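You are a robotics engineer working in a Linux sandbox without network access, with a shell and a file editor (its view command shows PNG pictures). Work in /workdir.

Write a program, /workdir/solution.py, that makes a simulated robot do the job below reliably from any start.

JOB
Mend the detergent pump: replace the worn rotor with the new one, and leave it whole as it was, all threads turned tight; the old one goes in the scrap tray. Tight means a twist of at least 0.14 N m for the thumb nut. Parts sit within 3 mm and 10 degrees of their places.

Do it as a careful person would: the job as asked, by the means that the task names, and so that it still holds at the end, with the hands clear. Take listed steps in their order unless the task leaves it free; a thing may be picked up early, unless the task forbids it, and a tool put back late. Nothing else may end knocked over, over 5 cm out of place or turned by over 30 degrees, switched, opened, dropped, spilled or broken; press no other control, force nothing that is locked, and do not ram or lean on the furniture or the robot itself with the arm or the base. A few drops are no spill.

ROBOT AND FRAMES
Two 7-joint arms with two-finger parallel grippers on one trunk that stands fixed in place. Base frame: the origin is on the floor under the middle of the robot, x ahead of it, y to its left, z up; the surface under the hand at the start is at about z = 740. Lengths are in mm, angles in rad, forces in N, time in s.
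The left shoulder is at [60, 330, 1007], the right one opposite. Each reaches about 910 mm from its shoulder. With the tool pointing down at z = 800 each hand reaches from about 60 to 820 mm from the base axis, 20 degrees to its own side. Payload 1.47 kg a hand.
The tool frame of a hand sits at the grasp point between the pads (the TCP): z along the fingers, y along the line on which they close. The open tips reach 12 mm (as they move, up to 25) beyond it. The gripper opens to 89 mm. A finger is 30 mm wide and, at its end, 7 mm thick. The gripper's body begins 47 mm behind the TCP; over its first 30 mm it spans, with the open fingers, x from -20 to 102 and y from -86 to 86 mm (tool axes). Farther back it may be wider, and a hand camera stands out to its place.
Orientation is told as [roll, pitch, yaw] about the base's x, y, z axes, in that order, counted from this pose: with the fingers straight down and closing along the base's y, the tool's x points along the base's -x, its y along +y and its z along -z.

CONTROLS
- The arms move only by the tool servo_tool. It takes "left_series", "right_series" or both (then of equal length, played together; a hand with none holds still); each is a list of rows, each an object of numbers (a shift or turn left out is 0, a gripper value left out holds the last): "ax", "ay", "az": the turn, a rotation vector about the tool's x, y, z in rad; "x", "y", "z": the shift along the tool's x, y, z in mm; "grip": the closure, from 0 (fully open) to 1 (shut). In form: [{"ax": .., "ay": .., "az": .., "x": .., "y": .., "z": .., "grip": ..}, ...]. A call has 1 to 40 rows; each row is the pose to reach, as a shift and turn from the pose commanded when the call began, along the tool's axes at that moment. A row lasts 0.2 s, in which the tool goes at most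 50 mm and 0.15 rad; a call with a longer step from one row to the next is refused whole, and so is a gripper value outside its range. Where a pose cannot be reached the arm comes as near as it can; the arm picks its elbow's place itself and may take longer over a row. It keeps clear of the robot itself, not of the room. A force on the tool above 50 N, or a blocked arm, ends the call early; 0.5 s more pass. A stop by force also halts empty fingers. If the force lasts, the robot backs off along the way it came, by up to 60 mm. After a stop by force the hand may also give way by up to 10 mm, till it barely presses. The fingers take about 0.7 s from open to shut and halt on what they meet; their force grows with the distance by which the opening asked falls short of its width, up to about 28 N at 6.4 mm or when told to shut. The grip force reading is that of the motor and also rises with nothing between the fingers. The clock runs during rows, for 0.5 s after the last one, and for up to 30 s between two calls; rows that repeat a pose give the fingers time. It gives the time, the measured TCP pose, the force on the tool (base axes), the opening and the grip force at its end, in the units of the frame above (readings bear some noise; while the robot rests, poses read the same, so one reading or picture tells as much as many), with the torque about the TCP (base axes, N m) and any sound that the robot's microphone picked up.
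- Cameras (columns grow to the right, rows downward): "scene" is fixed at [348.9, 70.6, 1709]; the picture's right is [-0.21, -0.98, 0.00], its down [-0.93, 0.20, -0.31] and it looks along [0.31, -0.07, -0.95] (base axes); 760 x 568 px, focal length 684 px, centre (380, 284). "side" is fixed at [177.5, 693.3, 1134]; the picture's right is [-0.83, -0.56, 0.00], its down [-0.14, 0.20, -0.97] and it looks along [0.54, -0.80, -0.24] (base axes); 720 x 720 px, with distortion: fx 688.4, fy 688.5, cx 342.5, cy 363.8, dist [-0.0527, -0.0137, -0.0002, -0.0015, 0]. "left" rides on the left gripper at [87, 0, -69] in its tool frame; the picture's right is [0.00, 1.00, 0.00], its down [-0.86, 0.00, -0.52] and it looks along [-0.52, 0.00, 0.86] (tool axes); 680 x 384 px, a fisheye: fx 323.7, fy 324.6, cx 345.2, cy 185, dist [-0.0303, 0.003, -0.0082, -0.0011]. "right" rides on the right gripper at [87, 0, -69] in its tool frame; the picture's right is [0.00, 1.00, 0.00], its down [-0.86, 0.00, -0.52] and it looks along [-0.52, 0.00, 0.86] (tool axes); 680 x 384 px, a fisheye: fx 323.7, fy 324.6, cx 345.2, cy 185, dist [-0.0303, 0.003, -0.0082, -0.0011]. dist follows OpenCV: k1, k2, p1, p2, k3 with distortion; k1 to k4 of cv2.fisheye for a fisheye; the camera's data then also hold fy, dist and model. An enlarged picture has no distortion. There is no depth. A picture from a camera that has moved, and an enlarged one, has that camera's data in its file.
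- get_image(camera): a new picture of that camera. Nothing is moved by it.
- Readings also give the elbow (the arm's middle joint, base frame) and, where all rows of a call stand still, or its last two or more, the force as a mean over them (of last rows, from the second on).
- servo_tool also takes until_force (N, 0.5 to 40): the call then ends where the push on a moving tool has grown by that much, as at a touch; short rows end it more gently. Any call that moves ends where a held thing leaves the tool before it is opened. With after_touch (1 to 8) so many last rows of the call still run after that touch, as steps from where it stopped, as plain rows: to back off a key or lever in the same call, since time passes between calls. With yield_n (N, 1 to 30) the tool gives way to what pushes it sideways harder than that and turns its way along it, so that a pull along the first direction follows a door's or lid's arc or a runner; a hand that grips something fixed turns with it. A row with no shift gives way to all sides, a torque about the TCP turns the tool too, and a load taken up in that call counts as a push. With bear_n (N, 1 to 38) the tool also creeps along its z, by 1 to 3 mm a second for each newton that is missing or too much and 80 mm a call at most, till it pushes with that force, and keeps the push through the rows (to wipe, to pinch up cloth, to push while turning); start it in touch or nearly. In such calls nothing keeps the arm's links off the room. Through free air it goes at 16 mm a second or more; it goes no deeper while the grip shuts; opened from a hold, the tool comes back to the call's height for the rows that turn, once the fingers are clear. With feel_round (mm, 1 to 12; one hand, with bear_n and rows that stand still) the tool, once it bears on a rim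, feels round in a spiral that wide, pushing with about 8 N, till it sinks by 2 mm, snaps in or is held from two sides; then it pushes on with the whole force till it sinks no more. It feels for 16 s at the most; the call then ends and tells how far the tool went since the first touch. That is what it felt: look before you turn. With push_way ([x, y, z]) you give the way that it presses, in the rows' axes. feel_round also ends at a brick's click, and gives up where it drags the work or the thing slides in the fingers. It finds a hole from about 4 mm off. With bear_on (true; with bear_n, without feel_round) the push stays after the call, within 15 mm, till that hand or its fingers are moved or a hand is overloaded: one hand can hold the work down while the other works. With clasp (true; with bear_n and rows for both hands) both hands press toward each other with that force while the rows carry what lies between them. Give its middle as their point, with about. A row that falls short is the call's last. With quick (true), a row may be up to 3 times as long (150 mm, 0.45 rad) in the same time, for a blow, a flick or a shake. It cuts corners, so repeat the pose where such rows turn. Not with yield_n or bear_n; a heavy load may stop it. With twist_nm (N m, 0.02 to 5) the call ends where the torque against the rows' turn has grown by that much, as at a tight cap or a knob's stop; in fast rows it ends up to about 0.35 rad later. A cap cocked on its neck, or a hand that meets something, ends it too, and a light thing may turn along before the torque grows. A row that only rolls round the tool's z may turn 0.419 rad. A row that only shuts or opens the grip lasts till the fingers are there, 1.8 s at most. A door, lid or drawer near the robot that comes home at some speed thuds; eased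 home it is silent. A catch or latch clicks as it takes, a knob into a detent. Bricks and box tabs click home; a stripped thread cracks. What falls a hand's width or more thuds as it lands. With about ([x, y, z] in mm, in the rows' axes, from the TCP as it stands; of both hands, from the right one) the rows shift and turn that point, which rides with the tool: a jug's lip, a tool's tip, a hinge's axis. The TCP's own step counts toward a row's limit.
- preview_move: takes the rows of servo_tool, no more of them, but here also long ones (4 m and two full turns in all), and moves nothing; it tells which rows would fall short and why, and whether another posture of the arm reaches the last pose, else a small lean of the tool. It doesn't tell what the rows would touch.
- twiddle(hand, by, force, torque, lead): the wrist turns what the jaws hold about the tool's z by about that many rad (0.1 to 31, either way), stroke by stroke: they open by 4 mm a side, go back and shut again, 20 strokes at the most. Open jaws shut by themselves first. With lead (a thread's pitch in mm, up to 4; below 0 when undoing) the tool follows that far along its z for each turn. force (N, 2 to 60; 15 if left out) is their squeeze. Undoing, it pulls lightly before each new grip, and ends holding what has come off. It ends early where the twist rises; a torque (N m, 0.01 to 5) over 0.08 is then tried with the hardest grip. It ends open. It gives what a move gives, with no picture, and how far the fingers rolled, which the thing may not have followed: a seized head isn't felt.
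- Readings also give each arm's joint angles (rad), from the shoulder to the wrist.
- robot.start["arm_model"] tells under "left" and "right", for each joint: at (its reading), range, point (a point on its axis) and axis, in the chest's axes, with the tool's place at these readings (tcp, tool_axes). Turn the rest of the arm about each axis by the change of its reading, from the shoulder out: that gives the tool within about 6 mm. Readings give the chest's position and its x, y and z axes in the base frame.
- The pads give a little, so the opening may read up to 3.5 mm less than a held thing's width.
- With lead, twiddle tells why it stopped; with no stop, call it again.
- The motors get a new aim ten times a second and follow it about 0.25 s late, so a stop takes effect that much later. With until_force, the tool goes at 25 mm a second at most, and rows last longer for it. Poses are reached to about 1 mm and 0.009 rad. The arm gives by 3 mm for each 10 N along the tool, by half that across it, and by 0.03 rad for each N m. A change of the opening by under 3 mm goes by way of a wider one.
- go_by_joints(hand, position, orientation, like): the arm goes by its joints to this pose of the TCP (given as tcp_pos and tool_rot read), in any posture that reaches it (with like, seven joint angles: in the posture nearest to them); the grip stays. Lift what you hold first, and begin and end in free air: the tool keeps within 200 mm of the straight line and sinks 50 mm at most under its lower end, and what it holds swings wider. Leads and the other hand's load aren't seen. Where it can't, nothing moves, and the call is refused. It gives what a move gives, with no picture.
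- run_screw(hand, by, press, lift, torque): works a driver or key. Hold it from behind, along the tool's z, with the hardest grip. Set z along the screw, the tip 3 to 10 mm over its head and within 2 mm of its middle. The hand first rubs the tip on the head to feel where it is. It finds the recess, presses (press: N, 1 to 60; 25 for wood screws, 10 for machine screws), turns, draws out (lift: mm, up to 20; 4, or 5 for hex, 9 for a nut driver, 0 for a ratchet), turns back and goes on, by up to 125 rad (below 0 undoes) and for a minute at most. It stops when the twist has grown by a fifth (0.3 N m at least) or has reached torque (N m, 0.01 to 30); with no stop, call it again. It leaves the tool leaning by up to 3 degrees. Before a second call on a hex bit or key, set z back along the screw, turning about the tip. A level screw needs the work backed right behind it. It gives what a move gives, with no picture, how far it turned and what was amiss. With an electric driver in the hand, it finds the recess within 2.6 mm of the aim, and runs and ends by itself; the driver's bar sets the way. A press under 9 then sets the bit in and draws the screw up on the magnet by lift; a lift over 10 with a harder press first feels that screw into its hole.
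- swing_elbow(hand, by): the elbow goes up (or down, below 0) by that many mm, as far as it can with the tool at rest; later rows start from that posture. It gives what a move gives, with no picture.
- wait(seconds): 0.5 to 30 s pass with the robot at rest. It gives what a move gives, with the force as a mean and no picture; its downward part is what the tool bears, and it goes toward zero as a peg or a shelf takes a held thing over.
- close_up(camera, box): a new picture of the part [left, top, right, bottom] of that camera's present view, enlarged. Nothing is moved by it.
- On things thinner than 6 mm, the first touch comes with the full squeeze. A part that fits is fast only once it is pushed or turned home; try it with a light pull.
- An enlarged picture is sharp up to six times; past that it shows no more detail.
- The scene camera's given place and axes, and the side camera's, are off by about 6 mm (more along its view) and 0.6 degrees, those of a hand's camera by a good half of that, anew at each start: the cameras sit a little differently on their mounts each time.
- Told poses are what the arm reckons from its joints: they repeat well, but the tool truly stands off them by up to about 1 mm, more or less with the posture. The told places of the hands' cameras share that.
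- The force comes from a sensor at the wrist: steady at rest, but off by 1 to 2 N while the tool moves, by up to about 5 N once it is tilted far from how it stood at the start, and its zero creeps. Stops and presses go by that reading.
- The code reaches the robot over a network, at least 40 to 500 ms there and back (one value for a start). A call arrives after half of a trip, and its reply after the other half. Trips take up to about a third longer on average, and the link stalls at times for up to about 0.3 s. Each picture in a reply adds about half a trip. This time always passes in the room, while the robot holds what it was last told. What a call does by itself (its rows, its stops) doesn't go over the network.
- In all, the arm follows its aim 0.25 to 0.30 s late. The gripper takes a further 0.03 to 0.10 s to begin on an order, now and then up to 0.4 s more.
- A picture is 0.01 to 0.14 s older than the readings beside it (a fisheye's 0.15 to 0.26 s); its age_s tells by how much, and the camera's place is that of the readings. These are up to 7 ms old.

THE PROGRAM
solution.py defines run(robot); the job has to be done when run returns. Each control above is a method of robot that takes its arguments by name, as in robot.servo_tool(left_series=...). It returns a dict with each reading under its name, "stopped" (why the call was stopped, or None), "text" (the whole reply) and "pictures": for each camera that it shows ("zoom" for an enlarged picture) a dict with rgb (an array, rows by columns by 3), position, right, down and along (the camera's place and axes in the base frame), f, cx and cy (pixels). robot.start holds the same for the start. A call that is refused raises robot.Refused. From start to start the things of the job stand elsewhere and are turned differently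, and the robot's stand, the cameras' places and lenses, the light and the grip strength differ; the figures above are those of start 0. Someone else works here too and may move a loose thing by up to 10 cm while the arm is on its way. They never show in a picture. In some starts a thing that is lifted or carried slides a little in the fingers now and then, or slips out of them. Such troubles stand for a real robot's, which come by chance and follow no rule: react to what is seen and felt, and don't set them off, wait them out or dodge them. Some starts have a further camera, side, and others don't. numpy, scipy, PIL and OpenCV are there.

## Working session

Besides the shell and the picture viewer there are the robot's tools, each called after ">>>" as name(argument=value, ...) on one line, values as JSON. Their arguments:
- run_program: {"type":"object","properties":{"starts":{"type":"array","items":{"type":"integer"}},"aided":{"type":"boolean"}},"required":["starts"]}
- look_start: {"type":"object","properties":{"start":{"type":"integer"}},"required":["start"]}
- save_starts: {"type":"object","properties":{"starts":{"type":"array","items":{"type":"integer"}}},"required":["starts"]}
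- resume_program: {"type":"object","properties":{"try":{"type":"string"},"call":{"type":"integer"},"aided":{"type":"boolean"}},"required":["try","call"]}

Start 0 reads:
t: 0.0
left_tcp_pos: [459.3, 255.5, 1027.1]
left_tool_rot: [0.0, 0.0, 0.0]
left_force: [0.0, 0.0, 0.0]
left_moment: [0.0, 0.0, 0.0]
left_gripper_width: 88.8
left_gripper_force: 0.0
left_joint angles: [1.297, -0.456, -0.932, 2.108, -0.37, 1.333, -2.634]
left_elbow: [73.0, 438.1, 1284.0]
right_tcp_pos: [422.2, -189.6, 1050.0]
right_tool_rot: [0.0, -0.002, 0.0]
right_force: [0.0, 0.0, 0.0]
right_moment: [0.0, 0.0, 0.0]
right_gripper_width: 88.8
right_gripper_force: 0.0
right_joint angles: [1.433, -0.518, -0.845, 2.1, -0.386, 1.414, -2.421]
right_elbow: [83.0, -449.1, 1279.1]
chest position: [0.1, 0.1, 1007.0]
chest axes: [[1.0, 0.0, 0.0], [0.0, 1.0, 0.0], [0.0, 0.0, 1.0]]
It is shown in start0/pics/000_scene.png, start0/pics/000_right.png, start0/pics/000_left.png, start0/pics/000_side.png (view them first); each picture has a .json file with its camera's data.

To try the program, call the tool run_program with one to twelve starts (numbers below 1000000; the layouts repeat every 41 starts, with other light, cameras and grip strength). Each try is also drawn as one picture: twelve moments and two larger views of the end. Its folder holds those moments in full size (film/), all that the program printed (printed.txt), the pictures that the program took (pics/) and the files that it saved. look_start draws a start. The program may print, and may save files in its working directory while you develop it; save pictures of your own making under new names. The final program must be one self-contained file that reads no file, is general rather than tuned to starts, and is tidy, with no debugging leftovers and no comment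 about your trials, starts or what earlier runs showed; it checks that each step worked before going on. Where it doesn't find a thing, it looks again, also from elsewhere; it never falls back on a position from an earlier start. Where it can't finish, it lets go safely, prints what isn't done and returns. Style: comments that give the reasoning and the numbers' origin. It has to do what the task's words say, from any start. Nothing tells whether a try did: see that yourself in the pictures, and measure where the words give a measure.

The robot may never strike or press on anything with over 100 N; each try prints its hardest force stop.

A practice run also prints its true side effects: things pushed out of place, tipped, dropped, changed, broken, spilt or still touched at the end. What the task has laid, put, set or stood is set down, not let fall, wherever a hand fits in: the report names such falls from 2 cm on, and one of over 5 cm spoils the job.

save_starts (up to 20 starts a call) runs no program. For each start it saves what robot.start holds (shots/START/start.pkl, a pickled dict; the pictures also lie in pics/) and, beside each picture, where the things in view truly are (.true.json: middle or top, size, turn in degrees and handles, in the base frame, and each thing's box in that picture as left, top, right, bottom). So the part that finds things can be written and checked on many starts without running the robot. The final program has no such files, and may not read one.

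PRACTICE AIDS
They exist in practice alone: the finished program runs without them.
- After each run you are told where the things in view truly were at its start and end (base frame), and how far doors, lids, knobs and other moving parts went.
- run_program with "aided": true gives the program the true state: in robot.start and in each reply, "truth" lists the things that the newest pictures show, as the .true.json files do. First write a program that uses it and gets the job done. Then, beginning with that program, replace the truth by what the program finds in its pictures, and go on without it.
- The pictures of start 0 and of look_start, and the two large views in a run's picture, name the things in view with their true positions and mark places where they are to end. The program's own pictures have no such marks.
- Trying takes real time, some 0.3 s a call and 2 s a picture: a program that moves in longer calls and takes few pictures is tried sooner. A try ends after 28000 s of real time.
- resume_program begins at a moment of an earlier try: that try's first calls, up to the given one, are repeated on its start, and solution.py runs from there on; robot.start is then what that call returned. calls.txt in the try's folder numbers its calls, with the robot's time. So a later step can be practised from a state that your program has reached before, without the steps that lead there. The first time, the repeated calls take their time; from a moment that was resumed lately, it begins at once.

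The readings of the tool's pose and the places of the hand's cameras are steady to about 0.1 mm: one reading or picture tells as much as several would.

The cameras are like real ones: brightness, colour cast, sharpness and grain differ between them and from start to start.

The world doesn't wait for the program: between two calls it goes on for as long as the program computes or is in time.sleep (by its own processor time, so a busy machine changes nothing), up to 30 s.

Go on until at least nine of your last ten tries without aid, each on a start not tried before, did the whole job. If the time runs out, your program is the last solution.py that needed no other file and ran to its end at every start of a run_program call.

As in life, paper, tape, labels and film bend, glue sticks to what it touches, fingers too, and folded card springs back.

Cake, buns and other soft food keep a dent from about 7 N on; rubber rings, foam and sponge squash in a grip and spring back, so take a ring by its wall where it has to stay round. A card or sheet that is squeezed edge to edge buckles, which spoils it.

```bash
cd /workdir; ls -laR . | head -50; cat start0/pics/*.json; nproc; free -g
```

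```text
.:
total 16
drwxr-xr-x  4 agent agent 4096 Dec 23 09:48 .
drwxr-xr-x 22 root  root  4096 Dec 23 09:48 ..
drwxr-xr-x  2 agent agent 4096 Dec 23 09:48 pics
drwxr-xr-x  3 agent agent 4096 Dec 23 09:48 start0

./pics:
total 8
drwxr-xr-x 2 agent agent 4096 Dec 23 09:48 .
drwxr-xr-x 4 agent agent 4096 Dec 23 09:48 ..

./start0:
total 12
drwxr-xr-x 3 agent agent 4096 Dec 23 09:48 .
drwxr-xr-x 4 agent agent 4096 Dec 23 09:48 ..
drwxr-xr-x 2 agent agent 4096 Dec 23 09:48 pics

./start0/pics:
total 1612
drwxr-xr-x 2 agent agent   4096 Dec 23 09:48 .
drwxr-xr-x 3 agent agent   4096 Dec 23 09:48 ..
-rw-r--r-- 1 agent agent    272 Jan  1  1970 000_left.json
-rw-r--r-- 1 agent agent 280214 Jan  1  1970 000_left.png
-rw-r--r-- 1 agent agent    272 Jan  1  1970 000_right.json
-rw-r--r-- 1 agent agent 284680 Jan  1  1970 000_right.png
-rw-r--r-- 1 agent agent    195 Jan  1  1970 000_scene.json
-rw-r--r-- 1 agent agent 508456 Jan  1  1970 000_scene.png
-rw-r--r-- 1 agent agent    278 Jan  1  1970 000_side.json
-rw-r--r-- 1 agent agent 542769 Jan  1  1970 000_side.png
{"position": [371.7, 255.6, 1095.7], "right": [0.0005, 1.0, -0.0004], "down": [0.8561, -0.0002, 0.5168], "along": [0.5168, -0.0006, -0.8561], "f": 323.7, "cx": 345.2, "cy": 185.0, "fy": 324.6, "dist": [-0.0303, 0.003, -0.0082, -0.0011], "model": "fisheye", "age_s": 0.211}{"position": [335.2, -191.2, 1118.9], "right": [0.0007, 1.0, 0.0001], "down": [0.8552, -0.0007, 0.5183], "along": [0.5183, -0.0003, -0.8552], "f": 323.7, "cx": 345.2, "cy": 185.0, "fy": 324.6, "dist": [-0.0303, 0.003, -0.0082, -0.0011], "model": "fisheye", "age_s": 0.172}{"position": [348.9, 70.6, 1709.0], "right": [-0.2117, -0.9773, 0.0], "down": [-0.9277, 0.201, -0.3146], "along": [0.3074, -0.0666, -0.9492], "f": 684.4, "cx": 380.0, "cy": 284.0, "age_s":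 0.092}{"position": [177.5, 693.3, 1134.0], "right": [-0.8296, -0.5583, 0.0], "down": [-0.1365, 0.2029, -0.9696], "along": [0.5413, -0.8045, -0.2445], "f": 688.4, "cx": 342.5, "cy": 363.8, "fy": 688.5, "dist": [-0.0527, -0.0137, -0.0002, -0.0015, 0], "model": "radial", "age_s": 0.101}2
               total        used        free      shared  buff/cache   available
Mem:               3           0           3           0           0           3
Swap:              0           0           0
```

View /workdir/start0/pics/000_scene.png

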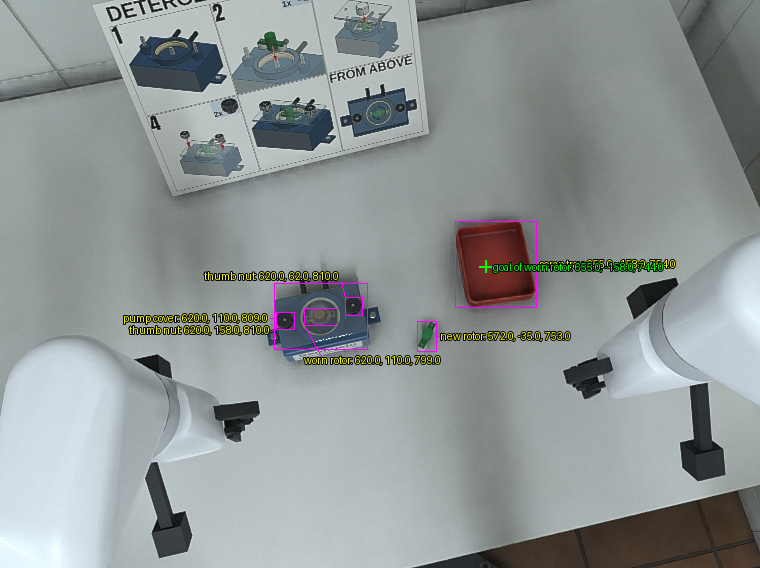

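View /workdir/start0/pics/000_right.png

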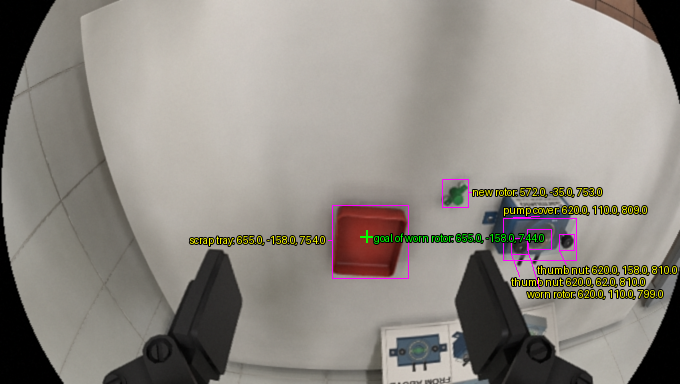

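View /workdir/start0/pics/000_left.png

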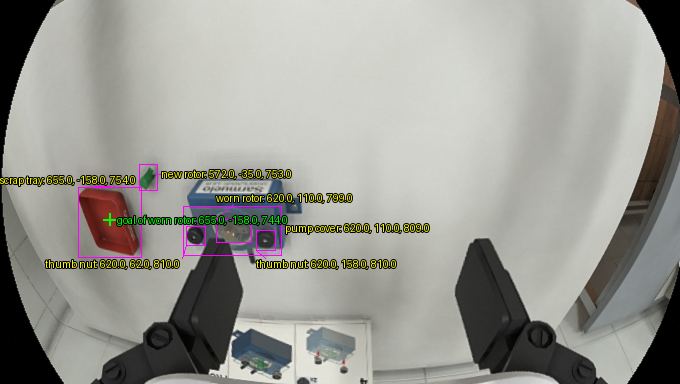

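View /workdir/start0/pics/000_side.png

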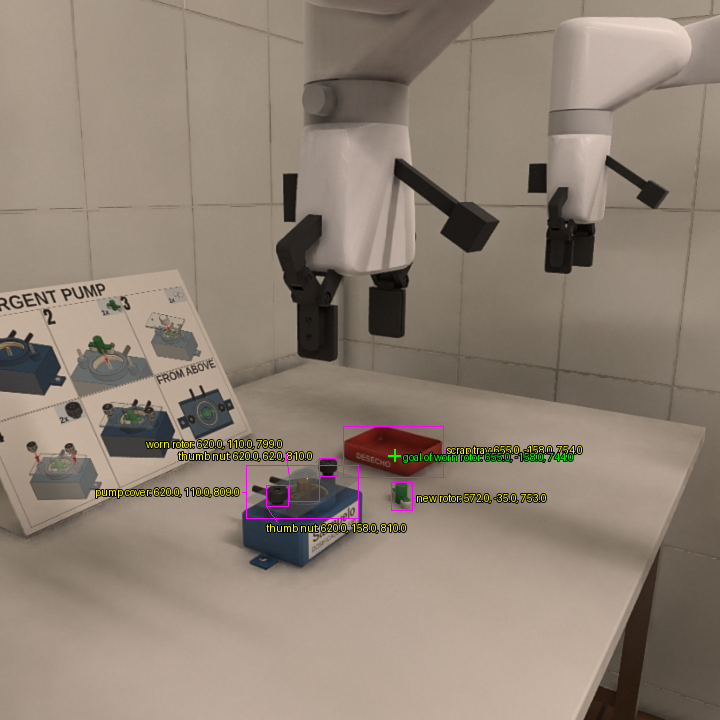

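>>> save_starts(starts=[0,1,2,3,4,5,6,7,8,9,10,11,12,13,14,15,16,17,18,19])

```text
shots/0: start.pkl, pics/000_scene.true.json, pics/000_right.true.json, pics/000_left.true.json, pics/000_side.true.json
shots/1: start.pkl, pics/000_scene.true.json, pics/000_right.true.json, pics/000_left.true.json, pics/000_side.true.json
shots/2: start.pkl, pics/000_scene.true.json, pics/000_right.true.json, pics/000_left.true.json, pics/000_side.true.json
shots/3: start.pkl, pics/000_scene.true.json, pics/000_right.true.json, pics/000_left.true.json, pics/000_side.true.json
shots/4: start.pkl, pics/000_scene.true.json, pics/000_right.true.json, pics/000_left.true.json, pics/000_side.true.json
shots/5: start.pkl, pics/000_scene.true.json, pics/000_right.true.json, pics/000_left.true.json, pics/000_side.true.json
shots/6: start.pkl, pics/000_scene.true.json, pics/000_right.true.json, pics/000_left.true.json, pics/000_side.true.json
shots/7: start.pkl, pics/000_scene.true.json, pics/000_right.true.json, pics/000_left.true.json, pics/000_side.true.json
shots/8: start.pkl, pics/000_scene.true.json, pics/000_right.true.json, pics/000_left.true.json, pics/000_side.true.json
shots/9: start.pkl, pics/000_scene.true.json, pics/000_right.true.json, pics/000_left.true.json, pics/000_side.true.json
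shots/10: start.pkl, pics/000_scene.true.json, pics/000_right.true.json, pics/000_left.true.json, pics/000_side.true.json
shots/11: start.pkl, pics/000_scene.true.json, pics/000_right.true.json, pics/000_left.true.json, pics/000_side.true.json
shots/12: start.pkl, pics/000_scene.true.json, pics/000_right.true.json, pics/000_left.true.json, pics/000_side.true.json
shots/13: start.pkl, pics/000_scene.true.json, pics/000_right.true.json, pics/000_left.true.json, pics/000_side.true.json
shots/14: start.pkl, pics/000_scene.true.json, pics/000_right.true.json, pics/000_left.true.json, pics/000_side.true.json
shots/15: start.pkl, pics/000_scene.true.json, pics/000_right.true.json, pics/000_left.true.json, pics/000_side.true.json
shots/16: start.pkl, pics/000_scene.true.json, pics/000_right.true.json, pics/000_left.true.json, pics/000_side.true.json
shots/17: start.pkl, pics/000_scene.true.json, pics/000_right.true.json, pics/000_left.true.json, pics/000_side.true.json
shots/18: start.pkl, pics/000_scene.true.json, pics/000_right.true.json, pics/000_left.true.json, pics/000_side.true.json
shots/19: start.pkl, pics/000_scene.true.json, pics/000_right.true.json, pics/000_left.true.json, pics/000_side.true.json
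```

```bash
cd /workdir; ls shots shots/0 shots/0/pics; cat shots/0/pics/*scene.true.json; python3 -c "
import pickle
d=pickle.load(open('shots/0/start.pkl','rb'))
for k,v in d.items():
    if k!='pictures': print(k,':',v)
for k,v in d['pictures'].items(): print(k,{a:(b if a!='rgb' else b.shape) for a,b in v.items()})
"; python3 --version; pip list 2>/dev/null
```

```text
shots:
0
1
10
11
12
13
14
15
16
17
18
19
2
3
4
5
6
7
8
9

shots/0:
pics
start.pkl

shots/0/pics:
000_left.json
000_left.png
000_left.true.json
000_right.json
000_right.png
000_right.true.json
000_scene.json
000_scene.png
000_scene.true.json
000_side.json
000_side.png
000_side.true.json
{"time_s": 0.0, "things": [{"name": "new rotor", "centre": [572.0, -35.0, 753.0], "size": [47.0, 16.0, 25.0], "yaw": -40.0, "tilt": 0, "foot_top_z": [740.0, 765.0], "box": [417, 321, 436, 351]}, {"name": "pump cover", "centre": [620.0, 110.0, 809.0], "size": [120.0, 72.0, 22.0], "yaw": -90.0, "tilt": 0, "foot_top_z": [798.0, 820.0], "box": [274, 283, 367, 349]}, {"name": "thumb nut", "centre": [620.0, 158.0, 810.0], "size": [22.0, 22.0, 16.0], "yaw": -90.0, "tilt": 0, "foot_top_z": [802.0, 818.0], "box": [276, 312, 294, 329]}, {"name": "thumb nut", "centre": [620.0, 62.0, 810.0], "size": [22.0, 22.0, 16.0], "yaw": -90.0, "tilt": 0, "foot_top_z": [802.0, 818.0], "box": [345, 297, 362, 315]}, {"name": "worn rotor", "centre": [620.0, 110.0, 799.0], "size": [47.0, 16.0, 25.0], "yaw": -90.0, "tilt": 0, "foot_top_z": [786.0, 811.0], "box": [304, 308, 337, 325]}, {"name": "scrap tray", "top": [655.0, -158.0, 744.0], "size": [114.0, 94.0], "yaw": 175.0}, {"name": "scrap tray", "centre": [655.0, -158.0, 754.0], "size": [120.0, 100.0, 28.0], "yaw": 175.0, "tilt": 0, "foot_top_z": [740.0, 768.0], "box": [455, 221, 536, 307]}]}stopped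 : None
text : t: 0.0
left_tcp_pos: [459.3, 255.5, 1027.1]
left_tool_rot: [0.0, 0.0, 0.0]
left_force: [0.0, 0.0, 0.0]
left_moment: [0.0, 0.0, 0.0]
left_gripper_width: 88.8
left_gripper_force: 0.0
left_joint angles: [1.297, -0.456, -0.932, 2.108, -0.37, 1.333, -2.634]
left_elbow: [73.0, 438.1, 1284.0]
right_tcp_pos: [422.2, -189.6, 1050.0]
right_tool_rot: [0.0, -0.002, 0.0]
right_force: [0.0, 0.0, 0.0]
right_moment: [0.0, 0.0, 0.0]
right_gripper_width: 88.8
right_gripper_force: 0.0
right_joint angles: [1.433, -0.518, -0.845, 2.1, -0.386, 1.414, -2.421]
right_elbow: [83.0, -449.1, 1279.1]
chest position: [0.1, 0.1, 1007.0]
chest axes: [[1.0, 0.0, 0.0], [0.0, 1.0, 0.0], [0.0, 0.0, 1.0]]
t : 0.0
left_tcp_pos : [459.3, 255.5, 1027.1]
left_tool_rot : [0.0, 0.0, 0.0]
left_force : [0.0, 0.0, 0.0]
left_moment : [0.0, 0.0, 0.0]
left_gripper_width : 88.8
left_gripper_force : 0.0
left_joint angles : [1.297, -0.456, -0.932, 2.108, -0.37, 1.333, -2.634]
left_elbow : [73.0, 438.1, 1284.0]
right_tcp_pos : [422.2, -189.6, 1050.0]
right_tool_rot : [0.0, -0.002, 0.0]
right_force : [0.0, 0.0, 0.0]
right_moment : [0.0, 0.0, 0.0]
right_gripper_width : 88.8
right_gripper_force : 0.0
right_joint angles : [1.433, -0.518, -0.845, 2.1, -0.386, 1.414, -2.421]
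right_elbow : [83.0, -449.1, 1279.1]
chest position : [0.1, 0.1, 1007.0]
chest axes : [[1.0, 0.0, 0.0], [0.0, 1.0, 0.0], [0.0, 0.0, 1.0]]
arm_model : {'left': {'at': [1.29695, -0.45483, -0.93218, 2.10818, -0.37071, 1.33343, -2.63388], 'range': [[-3.05433, 3.05433], [-2.02458, 2.05949], [-3.05433, 3.05433], [-0.05236, 3.15905], [-3.05433, 3.05433], [-1.65806, 3.10669], [-3.05433, 3.05433]], 'point': [[60.0, 330.0, 0.0], [60.0, 330.0, 0.0], [25.2, 453.9, 263.2], [73.4, 438.2, 277.0], [392.7, 292.6, 266.7], [392.7, 292.6, 266.7], [459.2, 255.6, 169.8]], 'axis': [[0.0, 0.0, -1.0], [0.9627, 0.2705, 0.0], [0.1188, -0.4229, -0.8983], [0.3789, 0.8556, -0.3527], [-0.8493, 0.4729, 0.2348], [0.4863, 0.8738, -0.0006], [0.0, 0.0007, 1.0]], 'slides': [False, False, False, False, False, False, False], 'tcp': [459.2, 255.5, 20.0], 'tool_axes': [[-1.0, 0.0001, 0.0], [0.0001, 1.0, -0.0007], [0.0, -0.0007, -1.0]]}, 'right': {'at': [1.43326, -0.51784, -0.84439, 2.10015, -0.38519, 1.41389, -2.4199], 'range': [[-3.05433, 3.05433], [-2.02458, 2.05949], [-3.05433, 3.05433], [-0.05236, 3.15905], [-3.05433, 3.05433], [-1.65806, 3.10669], [-3.05433, 3.05433]], 'point': [[60.0, -330.0, 0.0], [60.0, -330.0, 0.0], [40.1, -473.7, 254.6], [83.1, -449.0, 271.8], [364.7, -240.0, 289.7], [364.7, -240.0, 289.7], [422.0, -189.8, 192.8]], 'axis': [[0.0, 0.0, 1.0], [-0.9906, 0.1371, 0.0], [-0.0679, -0.4903, 0.8689], [-0.5688, 0.7345, 0.3701], [0.7418, 0.6525, -0.1551], [-0.6606, 0.7507, -0.0012], [0.0018, -0.0001, -1.0]], 'slides': [False, False, False, False, False, False, False], 'tcp': [422.2, -189.8, 43.0], 'tool_axes': [[-1.0, 0.0, -0.0018], [0.0, 1.0, -0.0001], [0.0018, -0.0001, -1.0]]}}
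scene {'position': array([ 348.9,   70.6, 1709. ]), 'right': array([-0.2117, -0.9773,  0.    ]), 'down': array([-0.9277,  0.201 , -0.3146]), 'along': array([ 0.3074, -0.0666, -0.9492]), 'f': 684.4, 'cx': 380.0, 'cy': 284.0, 'age_s': 0.092, 'rgb': (568, 760, 3)}
right {'position': array([ 335.2, -191.2, 1118.9]), 'right': array([7.e-04, 1.e+00, 1.e-04]), 'down': array([ 8.552e-01, -7.000e-04,  5.183e-01]), 'along': array([ 5.183e-01, -3.000e-04, -8.552e-01]), 'f': 323.7, 'cx': 345.2, 'cy': 185.0, 'fy': 324.6, 'dist': array([-0.0303,  0.003 , -0.0082, -0.0011]), 'model': 'fisheye', 'age_s': 0.172, 'rgb': (384, 680, 3)}
left {'position': array([ 371.7,  255.6, 1095.7]), 'right': array([ 5.e-04,  1.e+00, -4.e-04]), 'down': array([ 8.561e-01, -2.000e-04,  5.168e-01]), 'along': array([ 5.168e-01, -6.000e-04, -8.561e-01]), 'f': 323.7, 'cx': 345.2, 'cy': 185.0, 'fy': 324.6, 'dist': array([-0.0303,  0.003 , -0.0082, -0.0011]), 'model': 'fisheye', 'age_s': 0.211, 'rgb': (384, 680, 3)}
side {'position': array([ 177.5,  693.3, 1134. ]), 'right': array([-0.8296, -0.5583,  0.    ]), 'down': array([-0.1365,  0.2029, -0.9696]), 'along': array([ 0.5413, -0.8045, -0.2445]), 'f': 688.4, 'cx': 342.5, 'cy': 363.8, 'fy': 688.5, 'dist': array([-0.0527, -0.0137, -0.0002, -0.0015,  0.    ]), 'model': 'radial', 'age_s': 0.101, 'rgb': (720, 720, 3)}
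Python 3.13.15
```

```bash
cd /workdir; mkdir -p dev out; cat > dev/summ.py <<'E'
import json,pickle,sys,glob,os
import numpy as np, cv2
S=sorted(int(os.path.basename(p)) for p in glob.glob('shots/*'))
for s in S:
    d=pickle.load(open(f'shots/{s}/start.pkl','rb'))
    t=json.load(open(f'shots/{s}/pics/000_scene.true.json'))['things']
    print(s,list(d['pictures']),d['left_tcp_pos'],d['right_tcp_pos'],d['chest position'],d['pictures']['scene']['position'],d['pictures']['scene']['f'])
    for x in t:
        if 'centre' in x: print('     ',x['name'],x['centre'],x['size'],x['yaw'],x['foot_top_z'])
E
python3 dev/summ.py; python3 - <<'E'
import cv2,numpy as np
for k in range(2):
    ims=[cv2.resize(cv2.imread(f'/workdir/shots/{s}/pics/000_scene.png'),(507,379),interpolation=cv2.INTER_AREA) for s in range(k*10,k*10+10)]
    ims+= [ims[0]*0]*2
    cv2.imwrite(f'/workdir/out/m{k}.png',np.vstack([np.hstack(ims[i*4:i*4+4]) for i in range(3)]))
E
```

```text
0 ['scene', 'right', 'left', 'side'] [459.3, 255.5, 1027.1] [422.2, -189.6, 1050.0] [0.1, 0.1, 1007.0] [ 348.9   70.6 1709. ] 684.4
      new rotor [572.0, -35.0, 753.0] [47.0, 16.0, 25.0] -40.0 [740.0, 765.0]
      pump cover [620.0, 110.0, 809.0] [120.0, 72.0, 22.0] -90.0 [798.0, 820.0]
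      thumb nut [620.0, 158.0, 810.0] [22.0, 22.0, 16.0] -90.0 [802.0, 818.0]
      thumb nut [620.0, 62.0, 810.0] [22.0, 22.0, 16.0] -90.0 [802.0, 818.0]
      worn rotor [620.0, 110.0, 799.0] [47.0, 16.0, 25.0] -90.0 [786.0, 811.0]
      scrap tray [655.0, -158.0, 754.0] [120.0, 100.0, 28.0] 175.0 [740.0, 768.0]
1 ['scene', 'right', 'left', 'side'] [437.0, 152.8, 1021.0] [434.3, -159.0, 1035.6] [0.0, -0.2, 1007.1] [ 477.5  -48.  1717.6] 750.6
      new rotor [762.0, -146.0, 753.0] [47.0, 16.0, 25.0] 40.0 [740.0, 765.0]
      pump cover [670.0, 60.0, 809.0] [120.0, 72.0, 22.0] -90.0 [798.0, 820.0]
      thumb nut [670.0, 108.0, 810.0] [22.0, 22.0, 16.0] -90.0 [802.0, 818.0]
      thumb nut [670.0, 12.0, 810.0] [22.0, 22.0, 16.0] -90.0 [802.0, 818.0]
      worn rotor [670.0, 60.0, 799.0] [47.0, 16.0, 25.0] -90.0 [786.0, 811.0]
      scrap tray [598.0, -144.0, 754.0] [120.0, 100.0, 28.0] -118.0 [740.0, 768.0]
2 ['scene', 'right', 'left', 'side'] [375.1, 270.9, 1071.9] [487.2, -85.7, 1065.6] [-0.0, 0.1, 1007.0] [ 575.3  -79.  1697.4] 631.5
      new rotor [649.0, 76.0, 753.0] [47.0, 16.0, 25.0] -67.0 [740.0, 765.0]
      pump cover [670.0, 210.0, 809.0] [120.0, 72.0, 22.0] -90.0 [798.0, 820.0]
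      thumb nut [670.0, 258.0, 810.0] [22.0, 22.0, 16.0] -90.0 [802.0, 818.0]
      thumb nut [670.0, 162.0, 810.0] [22.0, 22.0, 16.0] -90.0 [802.0, 818.0]
      worn rotor [670.0, 210.0, 799.0] [47.0, 16.0, 25.0] -90.0 [786.0, 811.0]
      scrap tray [799.0, -25.0, 754.0] [120.0, 100.0, 28.0] -125.0 [740.0, 768.0]
3 ['scene', 'right', 'left', 'side'] [391.0, 364.6, 1110.7] [462.0, -27.1, 1076.1] [0.0, 0.0, 1006.8] [ 251.8  232.6 1700.9] 780.3
      new rotor [688.0, 54.0, 753.0] [47.0, 16.0, 25.0] 2.0 [740.0, 765.0]
      pump cover [620.0, 260.0, 809.0] [120.0, 72.0, 22.0] -90.0 [798.0, 820.0]
      thumb nut [620.0, 308.0, 810.0] [22.0, 22.0, 16.0] -90.0 [802.0, 818.0]
      thumb nut [620.0, 212.0, 810.0] [22.0, 22.0, 16.0] -90.0 [802.0, 818.0]
      worn rotor [620.0, 260.0, 799.0] [47.0, 16.0, 25.0] -90.0 [786.0, 811.0]
      scrap tray [565.0, -11.0, 754.0] [120.0, 100.0, 28.0] -70.0 [740.0, 768.0]
4 ['scene', 'right', 'left', 'side'] [517.8, 336.9, 1040.1] [384.3, -75.1, 1073.0] [-0.1, 0.1, 1007.1] [ 396.9  259.3 1717.2] 768.5
      new rotor [517.0, 8.0, 753.0] [47.0, 16.0, 25.0] -82.0 [740.0, 765.0]
      pump cover [620.0, 210.0, 809.0] [120.0, 72.0, 22.0] -90.0 [798.0, 820.0]
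      thumb nut [620.0, 258.0, 810.0] [22.0, 22.0, 16.0] -90.0 [802.0, 818.0]
      thumb nut [620.0, 162.0, 810.0] [22.0, 22.0, 16.0] -90.0 [802.0, 818.0]
      worn rotor [620.0, 210.0, 799.0] [47.0, 16.0, 25.0] -90.0 [786.0, 811.0]
      scrap tray [687.0, 40.0, 754.0] [120.0, 100.0, 28.0] 154.0 [740.0, 768.0]
5 ['scene', 'right', 'left', 'side'] [416.3, 265.2, 1096.5] [388.9, -48.4, 1054.4] [-0.1, 0.2, 1007.0] [ 502.7  217.  1819.9] 590.3
      new rotor [595.0, 23.0, 753.0] [47.0, 16.0, 25.0] -17.0 [740.0, 765.0]
      pump cover [570.0, 210.0, 809.0] [120.0, 72.0, 22.0] -90.0 [798.0, 820.0]
      thumb nut [570.0, 258.0, 810.0] [22.0, 22.0, 16.0] -90.0 [802.0, 818.0]
      thumb nut [570.0, 162.0, 810.0] [22.0, 22.0, 16.0] -90.0 [802.0, 818.0]
      worn rotor [570.0, 210.0, 799.0] [47.0, 16.0, 25.0] -90.0 [786.0, 811.0]
6 ['scene', 'right', 'left', 'side'] [415.9, 203.8, 1067.3] [439.0, -146.0, 1008.5] [-0.0, -0.1, 1007.0] [ 248.7  -15.7 1674. ] 730.4
      new rotor [542.0, -6.0, 753.0] [47.0, 16.0, 25.0] 39.0 [740.0, 765.0]
      pump cover [570.0, 160.0, 809.0] [120.0, 72.0, 22.0] -90.0 [798.0, 820.0]
      thumb nut [570.0, 208.0, 810.0] [22.0, 22.0, 16.0] -90.0 [802.0, 818.0]
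      thumb nut [570.0, 112.0, 810.0] [22.0, 22.0, 16.0] -90.0 [802.0, 818.0]
      worn rotor [570.0, 160.0, 799.0] [47.0, 16.0, 25.0] -90.0 [786.0, 811.0]
      scrap tray [636.0, -135.0, 754.0] [120.0, 100.0, 28.0] -72.0 [740.0, 768.0]
7 ['scene', 'right', 'left', 'side'] [365.9, 283.2, 1081.8] [461.4, -38.6, 1101.2] [0.1, 0.0, 1006.9] [ 305.3  212.9 1652.1] 666.8
      new rotor [572.0, -39.0, 753.0] [47.0, 16.0, 25.0] -170.0 [740.0, 765.0]
      pump cover [570.0, 210.0, 809.0] [120.0, 72.0, 22.0] -90.0 [798.0, 820.0]
      thumb nut [570.0, 258.0, 810.0] [22.0, 22.0, 16.0] -90.0 [802.0, 818.0]
      thumb nut [570.0, 162.0, 810.0] [22.0, 22.0, 16.0] -90.0 [802.0, 818.0]
      worn rotor [570.0, 210.0, 799.0] [47.0, 16.0, 25.0] -90.0 [786.0, 811.0]
      scrap tray [652.0, 93.0, 754.0] [120.0, 100.0, 28.0] 68.0 [740.0, 768.0]
8 ['scene', 'right', 'left', 'side'] [370.5, 326.7, 1071.8] [389.8, -36.5, 1090.5] [-0.0, -0.1, 1007.1] [ 244.7  230.6 1628.9] 734.7
      new rotor [600.0, 312.0, 753.0] [47.0, 16.0, 25.0] 112.0 [740.0, 765.0]
      pump cover [570.0, 160.0, 809.0] [120.0, 72.0, 22.0] -90.0 [798.0, 820.0]
      thumb nut [570.0, 208.0, 810.0] [22.0, 22.0, 16.0] -90.0 [802.0, 818.0]
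      thumb nut [570.0, 112.0, 810.0] [22.0, 22.0, 16.0] -90.0 [802.0, 818.0]
      worn rotor [570.0, 160.0, 799.0] [47.0, 16.0, 25.0] -90.0 [786.0, 811.0]
      scrap tray [575.0, -118.0, 754.0] [120.0, 100.0, 28.0] -89.0 [740.0, 768.0]
9 ['scene', 'right', 'left', 'side'] [384.1, 321.6, 1089.8] [389.2, -42.7, 1059.7] [0.0, -0.1, 1007.0] [ 647.4  166.8 1804.3] 665.8
      new rotor [545.0, 32.0, 753.0] [47.0, 16.0, 25.0] -113.0 [740.0, 765.0]
      pump cover [620.0, 210.0, 809.0] [120.0, 72.0, 22.0] -90.0 [798.0, 820.0]
      thumb nut [620.0, 258.0, 810.0] [22.0, 22.0, 16.0] -90.0 [802.0, 818.0]
      thumb nut [620.0, 162.0, 810.0] [22.0, 22.0, 16.0] -90.0 [802.0, 818.0]
      worn rotor [620.0, 210.0, 799.0] [47.0, 16.0, 25.0] -90.0 [786.0, 811.0]
10 ['scene', 'right', 'left', 'side'] [408.6, 218.0, 1029.9] [448.1, -115.6, 1008.5] [0.0, 0.1, 1007.2] [ 223.1   19.  1728.4] 583.8
      new rotor [481.0, -71.0, 753.0] [47.0, 16.0, 25.0] -6.0 [740.0, 765.0]
      pump cover [570.0, 160.0, 809.0] [120.0, 72.0, 22.0] -90.0 [798.0, 820.0]
      thumb nut [570.0, 208.0, 810.0] [22.0, 22.0, 16.0] -90.0 [802.0, 818.0]
      thumb nut [570.0, 112.0, 810.0] [22.0, 22.0, 16.0] -90.0 [802.0, 818.0]
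      worn rotor [570.0, 160.0, 799.0] [47.0, 16.0, 25.0] -90.0 [786.0, 811.0]
      scrap tray [614.0, -33.0, 754.0] [120.0, 100.0, 28.0] -85.0 [740.0, 768.0]
11 ['scene', 'right', 'left', 'side'] [499.8, 371.7, 1017.6] [380.2, -94.2, 1061.5] [0.0, -0.2, 1006.9] [ 392.2  144.8 1713.7] 780.3
      new rotor [685.0, 80.0, 753.0] [47.0, 16.0, 25.0] -19.0 [740.0, 765.0]
      pump cover [670.0, 210.0, 809.0] [120.0, 72.0, 22.0] -90.0 [798.0, 820.0]
      thumb nut [670.0, 258.0, 810.0] [22.0, 22.0, 16.0] -90.0 [802.0, 818.0]
      thumb nut [670.0, 162.0, 810.0] [22.0, 22.0, 16.0] -90.0 [802.0, 818.0]
      worn rotor [670.0, 210.0, 799.0] [47.0, 16.0, 25.0] -90.0 [786.0, 811.0]
      scrap tray [667.0, -48.0, 754.0] [120.0, 100.0, 28.0] 14.0 [740.0, 768.0]
      leaflet [900.0, 289.0, 873.0] [420.0, 193.0, 265.0] -87.0 [740.0, 1005.0]
12 ['scene', 'right', 'left', 'side'] [423.8, 371.0, 1078.1] [463.0, 10.6, 1051.9] [-0.1, 0.0, 1007.1] [ 283.6  173.5 1723.8] 762.9
      new rotor [696.0, 316.0, 753.0] [47.0, 16.0, 25.0] 73.0 [740.0, 765.0]
      pump cover [570.0, 260.0, 809.0] [120.0, 72.0, 22.0] -90.0 [798.0, 820.0]
      thumb nut [570.0, 308.0, 810.0] [22.0, 22.0, 16.0] -90.0 [802.0, 818.0]
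      thumb nut [570.0, 212.0, 810.0] [22.0, 22.0, 16.0] -90.0 [802.0, 818.0]
      worn rotor [570.0, 260.0, 799.0] [47.0, 16.0, 25.0] -90.0 [786.0, 811.0]
      scrap tray [607.0, 8.0, 754.0] [120.0, 100.0, 28.0] 23.0 [740.0, 768.0]
13 ['scene', 'right', 'left', 'side'] [368.5, 279.4, 1083.5] [386.2, -64.9, 1101.2] [-0.0, 0.1, 1006.9] [ 236.7  220.7 2082.5] 780.3
      new rotor [495.0, 135.0, 753.0] [47.0, 16.0, 25.0] -27.0 [740.0, 765.0]
      pump cover [620.0, 210.0, 809.0] [120.0, 72.0, 22.0] -90.0 [798.0, 820.0]
      thumb nut [620.0, 258.0, 810.0] [22.0, 22.0, 16.0] -90.0 [802.0, 818.0]
      thumb nut [620.0, 162.0, 810.0] [22.0, 22.0, 16.0] -90.0 [802.0, 818.0]
      worn rotor [620.0, 210.0, 799.0] [47.0, 16.0, 25.0] -90.0 [786.0, 811.0]
      scrap tray [559.0, 2.0, 754.0] [120.0, 100.0, 28.0] -53.0 [740.0, 768.0]
14 ['scene', 'right', 'left', 'side'] [375.2, 112.2, 1068.3] [421.2, -191.4, 1015.5] [-0.0, -0.1, 1006.8] [ 714.4  -18.1 1752.2] 741.8
      new rotor [557.0, -117.0, 753.0] [47.0, 16.0, 25.0] -15.0 [740.0, 765.0]
      pump cover [620.0, 60.0, 809.0] [120.0, 72.0, 22.0] -90.0 [798.0, 820.0]
      thumb nut [620.0, 108.0, 810.0] [22.0, 22.0, 16.0] -90.0 [802.0, 818.0]
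      thumb nut [620.0, 12.0, 810.0] [22.0, 22.0, 16.0] -90.0 [802.0, 818.0]
      worn rotor [620.0, 60.0, 799.0] [47.0, 16.0, 25.0] -90.0 [786.0, 811.0]
      scrap tray [682.0, -187.0, 754.0] [120.0, 100.0, 28.0] 95.0 [740.0, 768.0]
15 ['scene', 'right', 'left', 'side'] [402.6, 228.0, 1060.8] [434.4, -158.6, 1023.8] [-0.0, -0.1, 1007.0] [ 471.3  253.9 1681.8] 749.3
      new rotor [744.0, -174.0, 753.0] [47.0, 16.0, 25.0] -10.0 [740.0, 765.0]
      pump cover [670.0, 110.0, 809.0] [120.0, 72.0, 22.0] -90.0 [798.0, 820.0]
      thumb nut [670.0, 158.0, 810.0] [22.0, 22.0, 16.0] -90.0 [802.0, 818.0]
      thumb nut [670.0, 62.0, 810.0] [22.0, 22.0, 16.0] -90.0 [802.0, 818.0]
      worn rotor [670.0, 110.0, 799.0] [47.0, 16.0, 25.0] -90.0 [786.0, 811.0]
16 ['scene', 'right', 'left', 'side'] [469.3, 237.4, 1014.8] [375.6, -110.5, 1069.4] [0.0, 0.1, 1007.0] [ 402.8   53.3 1743. ] 603.8
      new rotor [666.0, -43.0, 753.0] [47.0, 16.0, 25.0] -102.0 [740.0, 765.0]
      pump cover [620.0, 160.0, 809.0] [120.0, 72.0, 22.0] -90.0 [798.0, 820.0]
      thumb nut [620.0, 208.0, 810.0] [22.0, 22.0, 16.0] -90.0 [802.0, 818.0]
      thumb nut [620.0, 112.0, 810.0] [22.0, 22.0, 16.0] -90.0 [802.0, 818.0]
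      worn rotor [620.0, 160.0, 799.0] [47.0, 16.0, 25.0] -90.0 [786.0, 811.0]
      scrap tray [518.0, -18.0, 754.0] [120.0, 100.0, 28.0] -44.0 [740.0, 768.0]
17 ['scene', 'right', 'left', 'side'] [441.8, 463.9, 1014.5] [456.2, -77.1, 1050.1] [-0.0, 0.2, 1006.8] [ 706.9  162.4 1730.9] 673.6
      new rotor [570.0, 352.0, 753.0] [47.0, 16.0, 25.0] -44.0 [740.0, 765.0]
      pump cover [570.0, 210.0, 809.0] [120.0, 72.0, 22.0] -90.0 [798.0, 820.0]
      thumb nut [570.0, 258.0, 810.0] [22.0, 22.0, 16.0] -90.0 [802.0, 818.0]
      thumb nut [570.0, 162.0, 810.0] [22.0, 22.0, 16.0] -90.0 [802.0, 818.0]
      worn rotor [570.0, 210.0, 799.0] [47.0, 16.0, 25.0] -90.0 [786.0, 811.0]
      scrap tray [681.0, 3.0, 754.0] [120.0, 100.0, 28.0] -53.0 [740.0, 768.0]
      leaflet [790.0, 376.0, 873.0] [420.0, 193.0, 265.0] -94.0 [740.0, 1005.0]
18 ['scene', 'right', 'left', 'side'] [363.0, 287.5, 1087.7] [388.7, -45.3, 1088.7] [0.0, 0.0, 1006.9] [ 348.3   42.9 1774.1] 605.4
      new rotor [472.0, 192.0, 753.0] [47.0, 16.0, 25.0] -70.0 [740.0, 765.0]
      pump cover [570.0, 160.0, 809.0] [120.0, 72.0, 22.0] -90.0 [798.0, 820.0]
      thumb nut [570.0, 208.0, 810.0] [22.0, 22.0, 16.0] -90.0 [802.0, 818.0]
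      thumb nut [570.0, 112.0, 810.0] [22.0, 22.0, 16.0] -90.0 [802.0, 818.0]
      worn rotor [570.0, 160.0, 799.0] [47.0, 16.0, 25.0] -90.0 [786.0, 811.0]
      scrap tray [582.0, -159.0, 754.0] [120.0, 100.0, 28.0] -136.0 [740.0, 768.0]
19 ['scene', 'right', 'left', 'side'] [390.6, 248.5, 1118.0] [375.3, -110.1, 1077.9] [0.1, -0.0, 1006.9] [ 351.8  129.4 1717.8] 692.5
      new rotor [700.0, -177.0, 753.0] [47.0, 16.0, 25.0] -26.0 [740.0, 765.0]
      pump cover [620.0, 160.0, 809.0] [120.0, 72.0, 22.0] -90.0 [798.0, 820.0]
      thumb nut [620.0, 208.0, 810.0] [22.0, 22.0, 16.0] -90.0 [802.0, 818.0]
      thumb nut [620.0, 112.0, 810.0] [22.0, 22.0, 16.0] -90.0 [802.0, 818.0]
      worn rotor [620.0, 160.0, 799.0] [47.0, 16.0, 25.0] -90.0 [786.0, 811.0]
```

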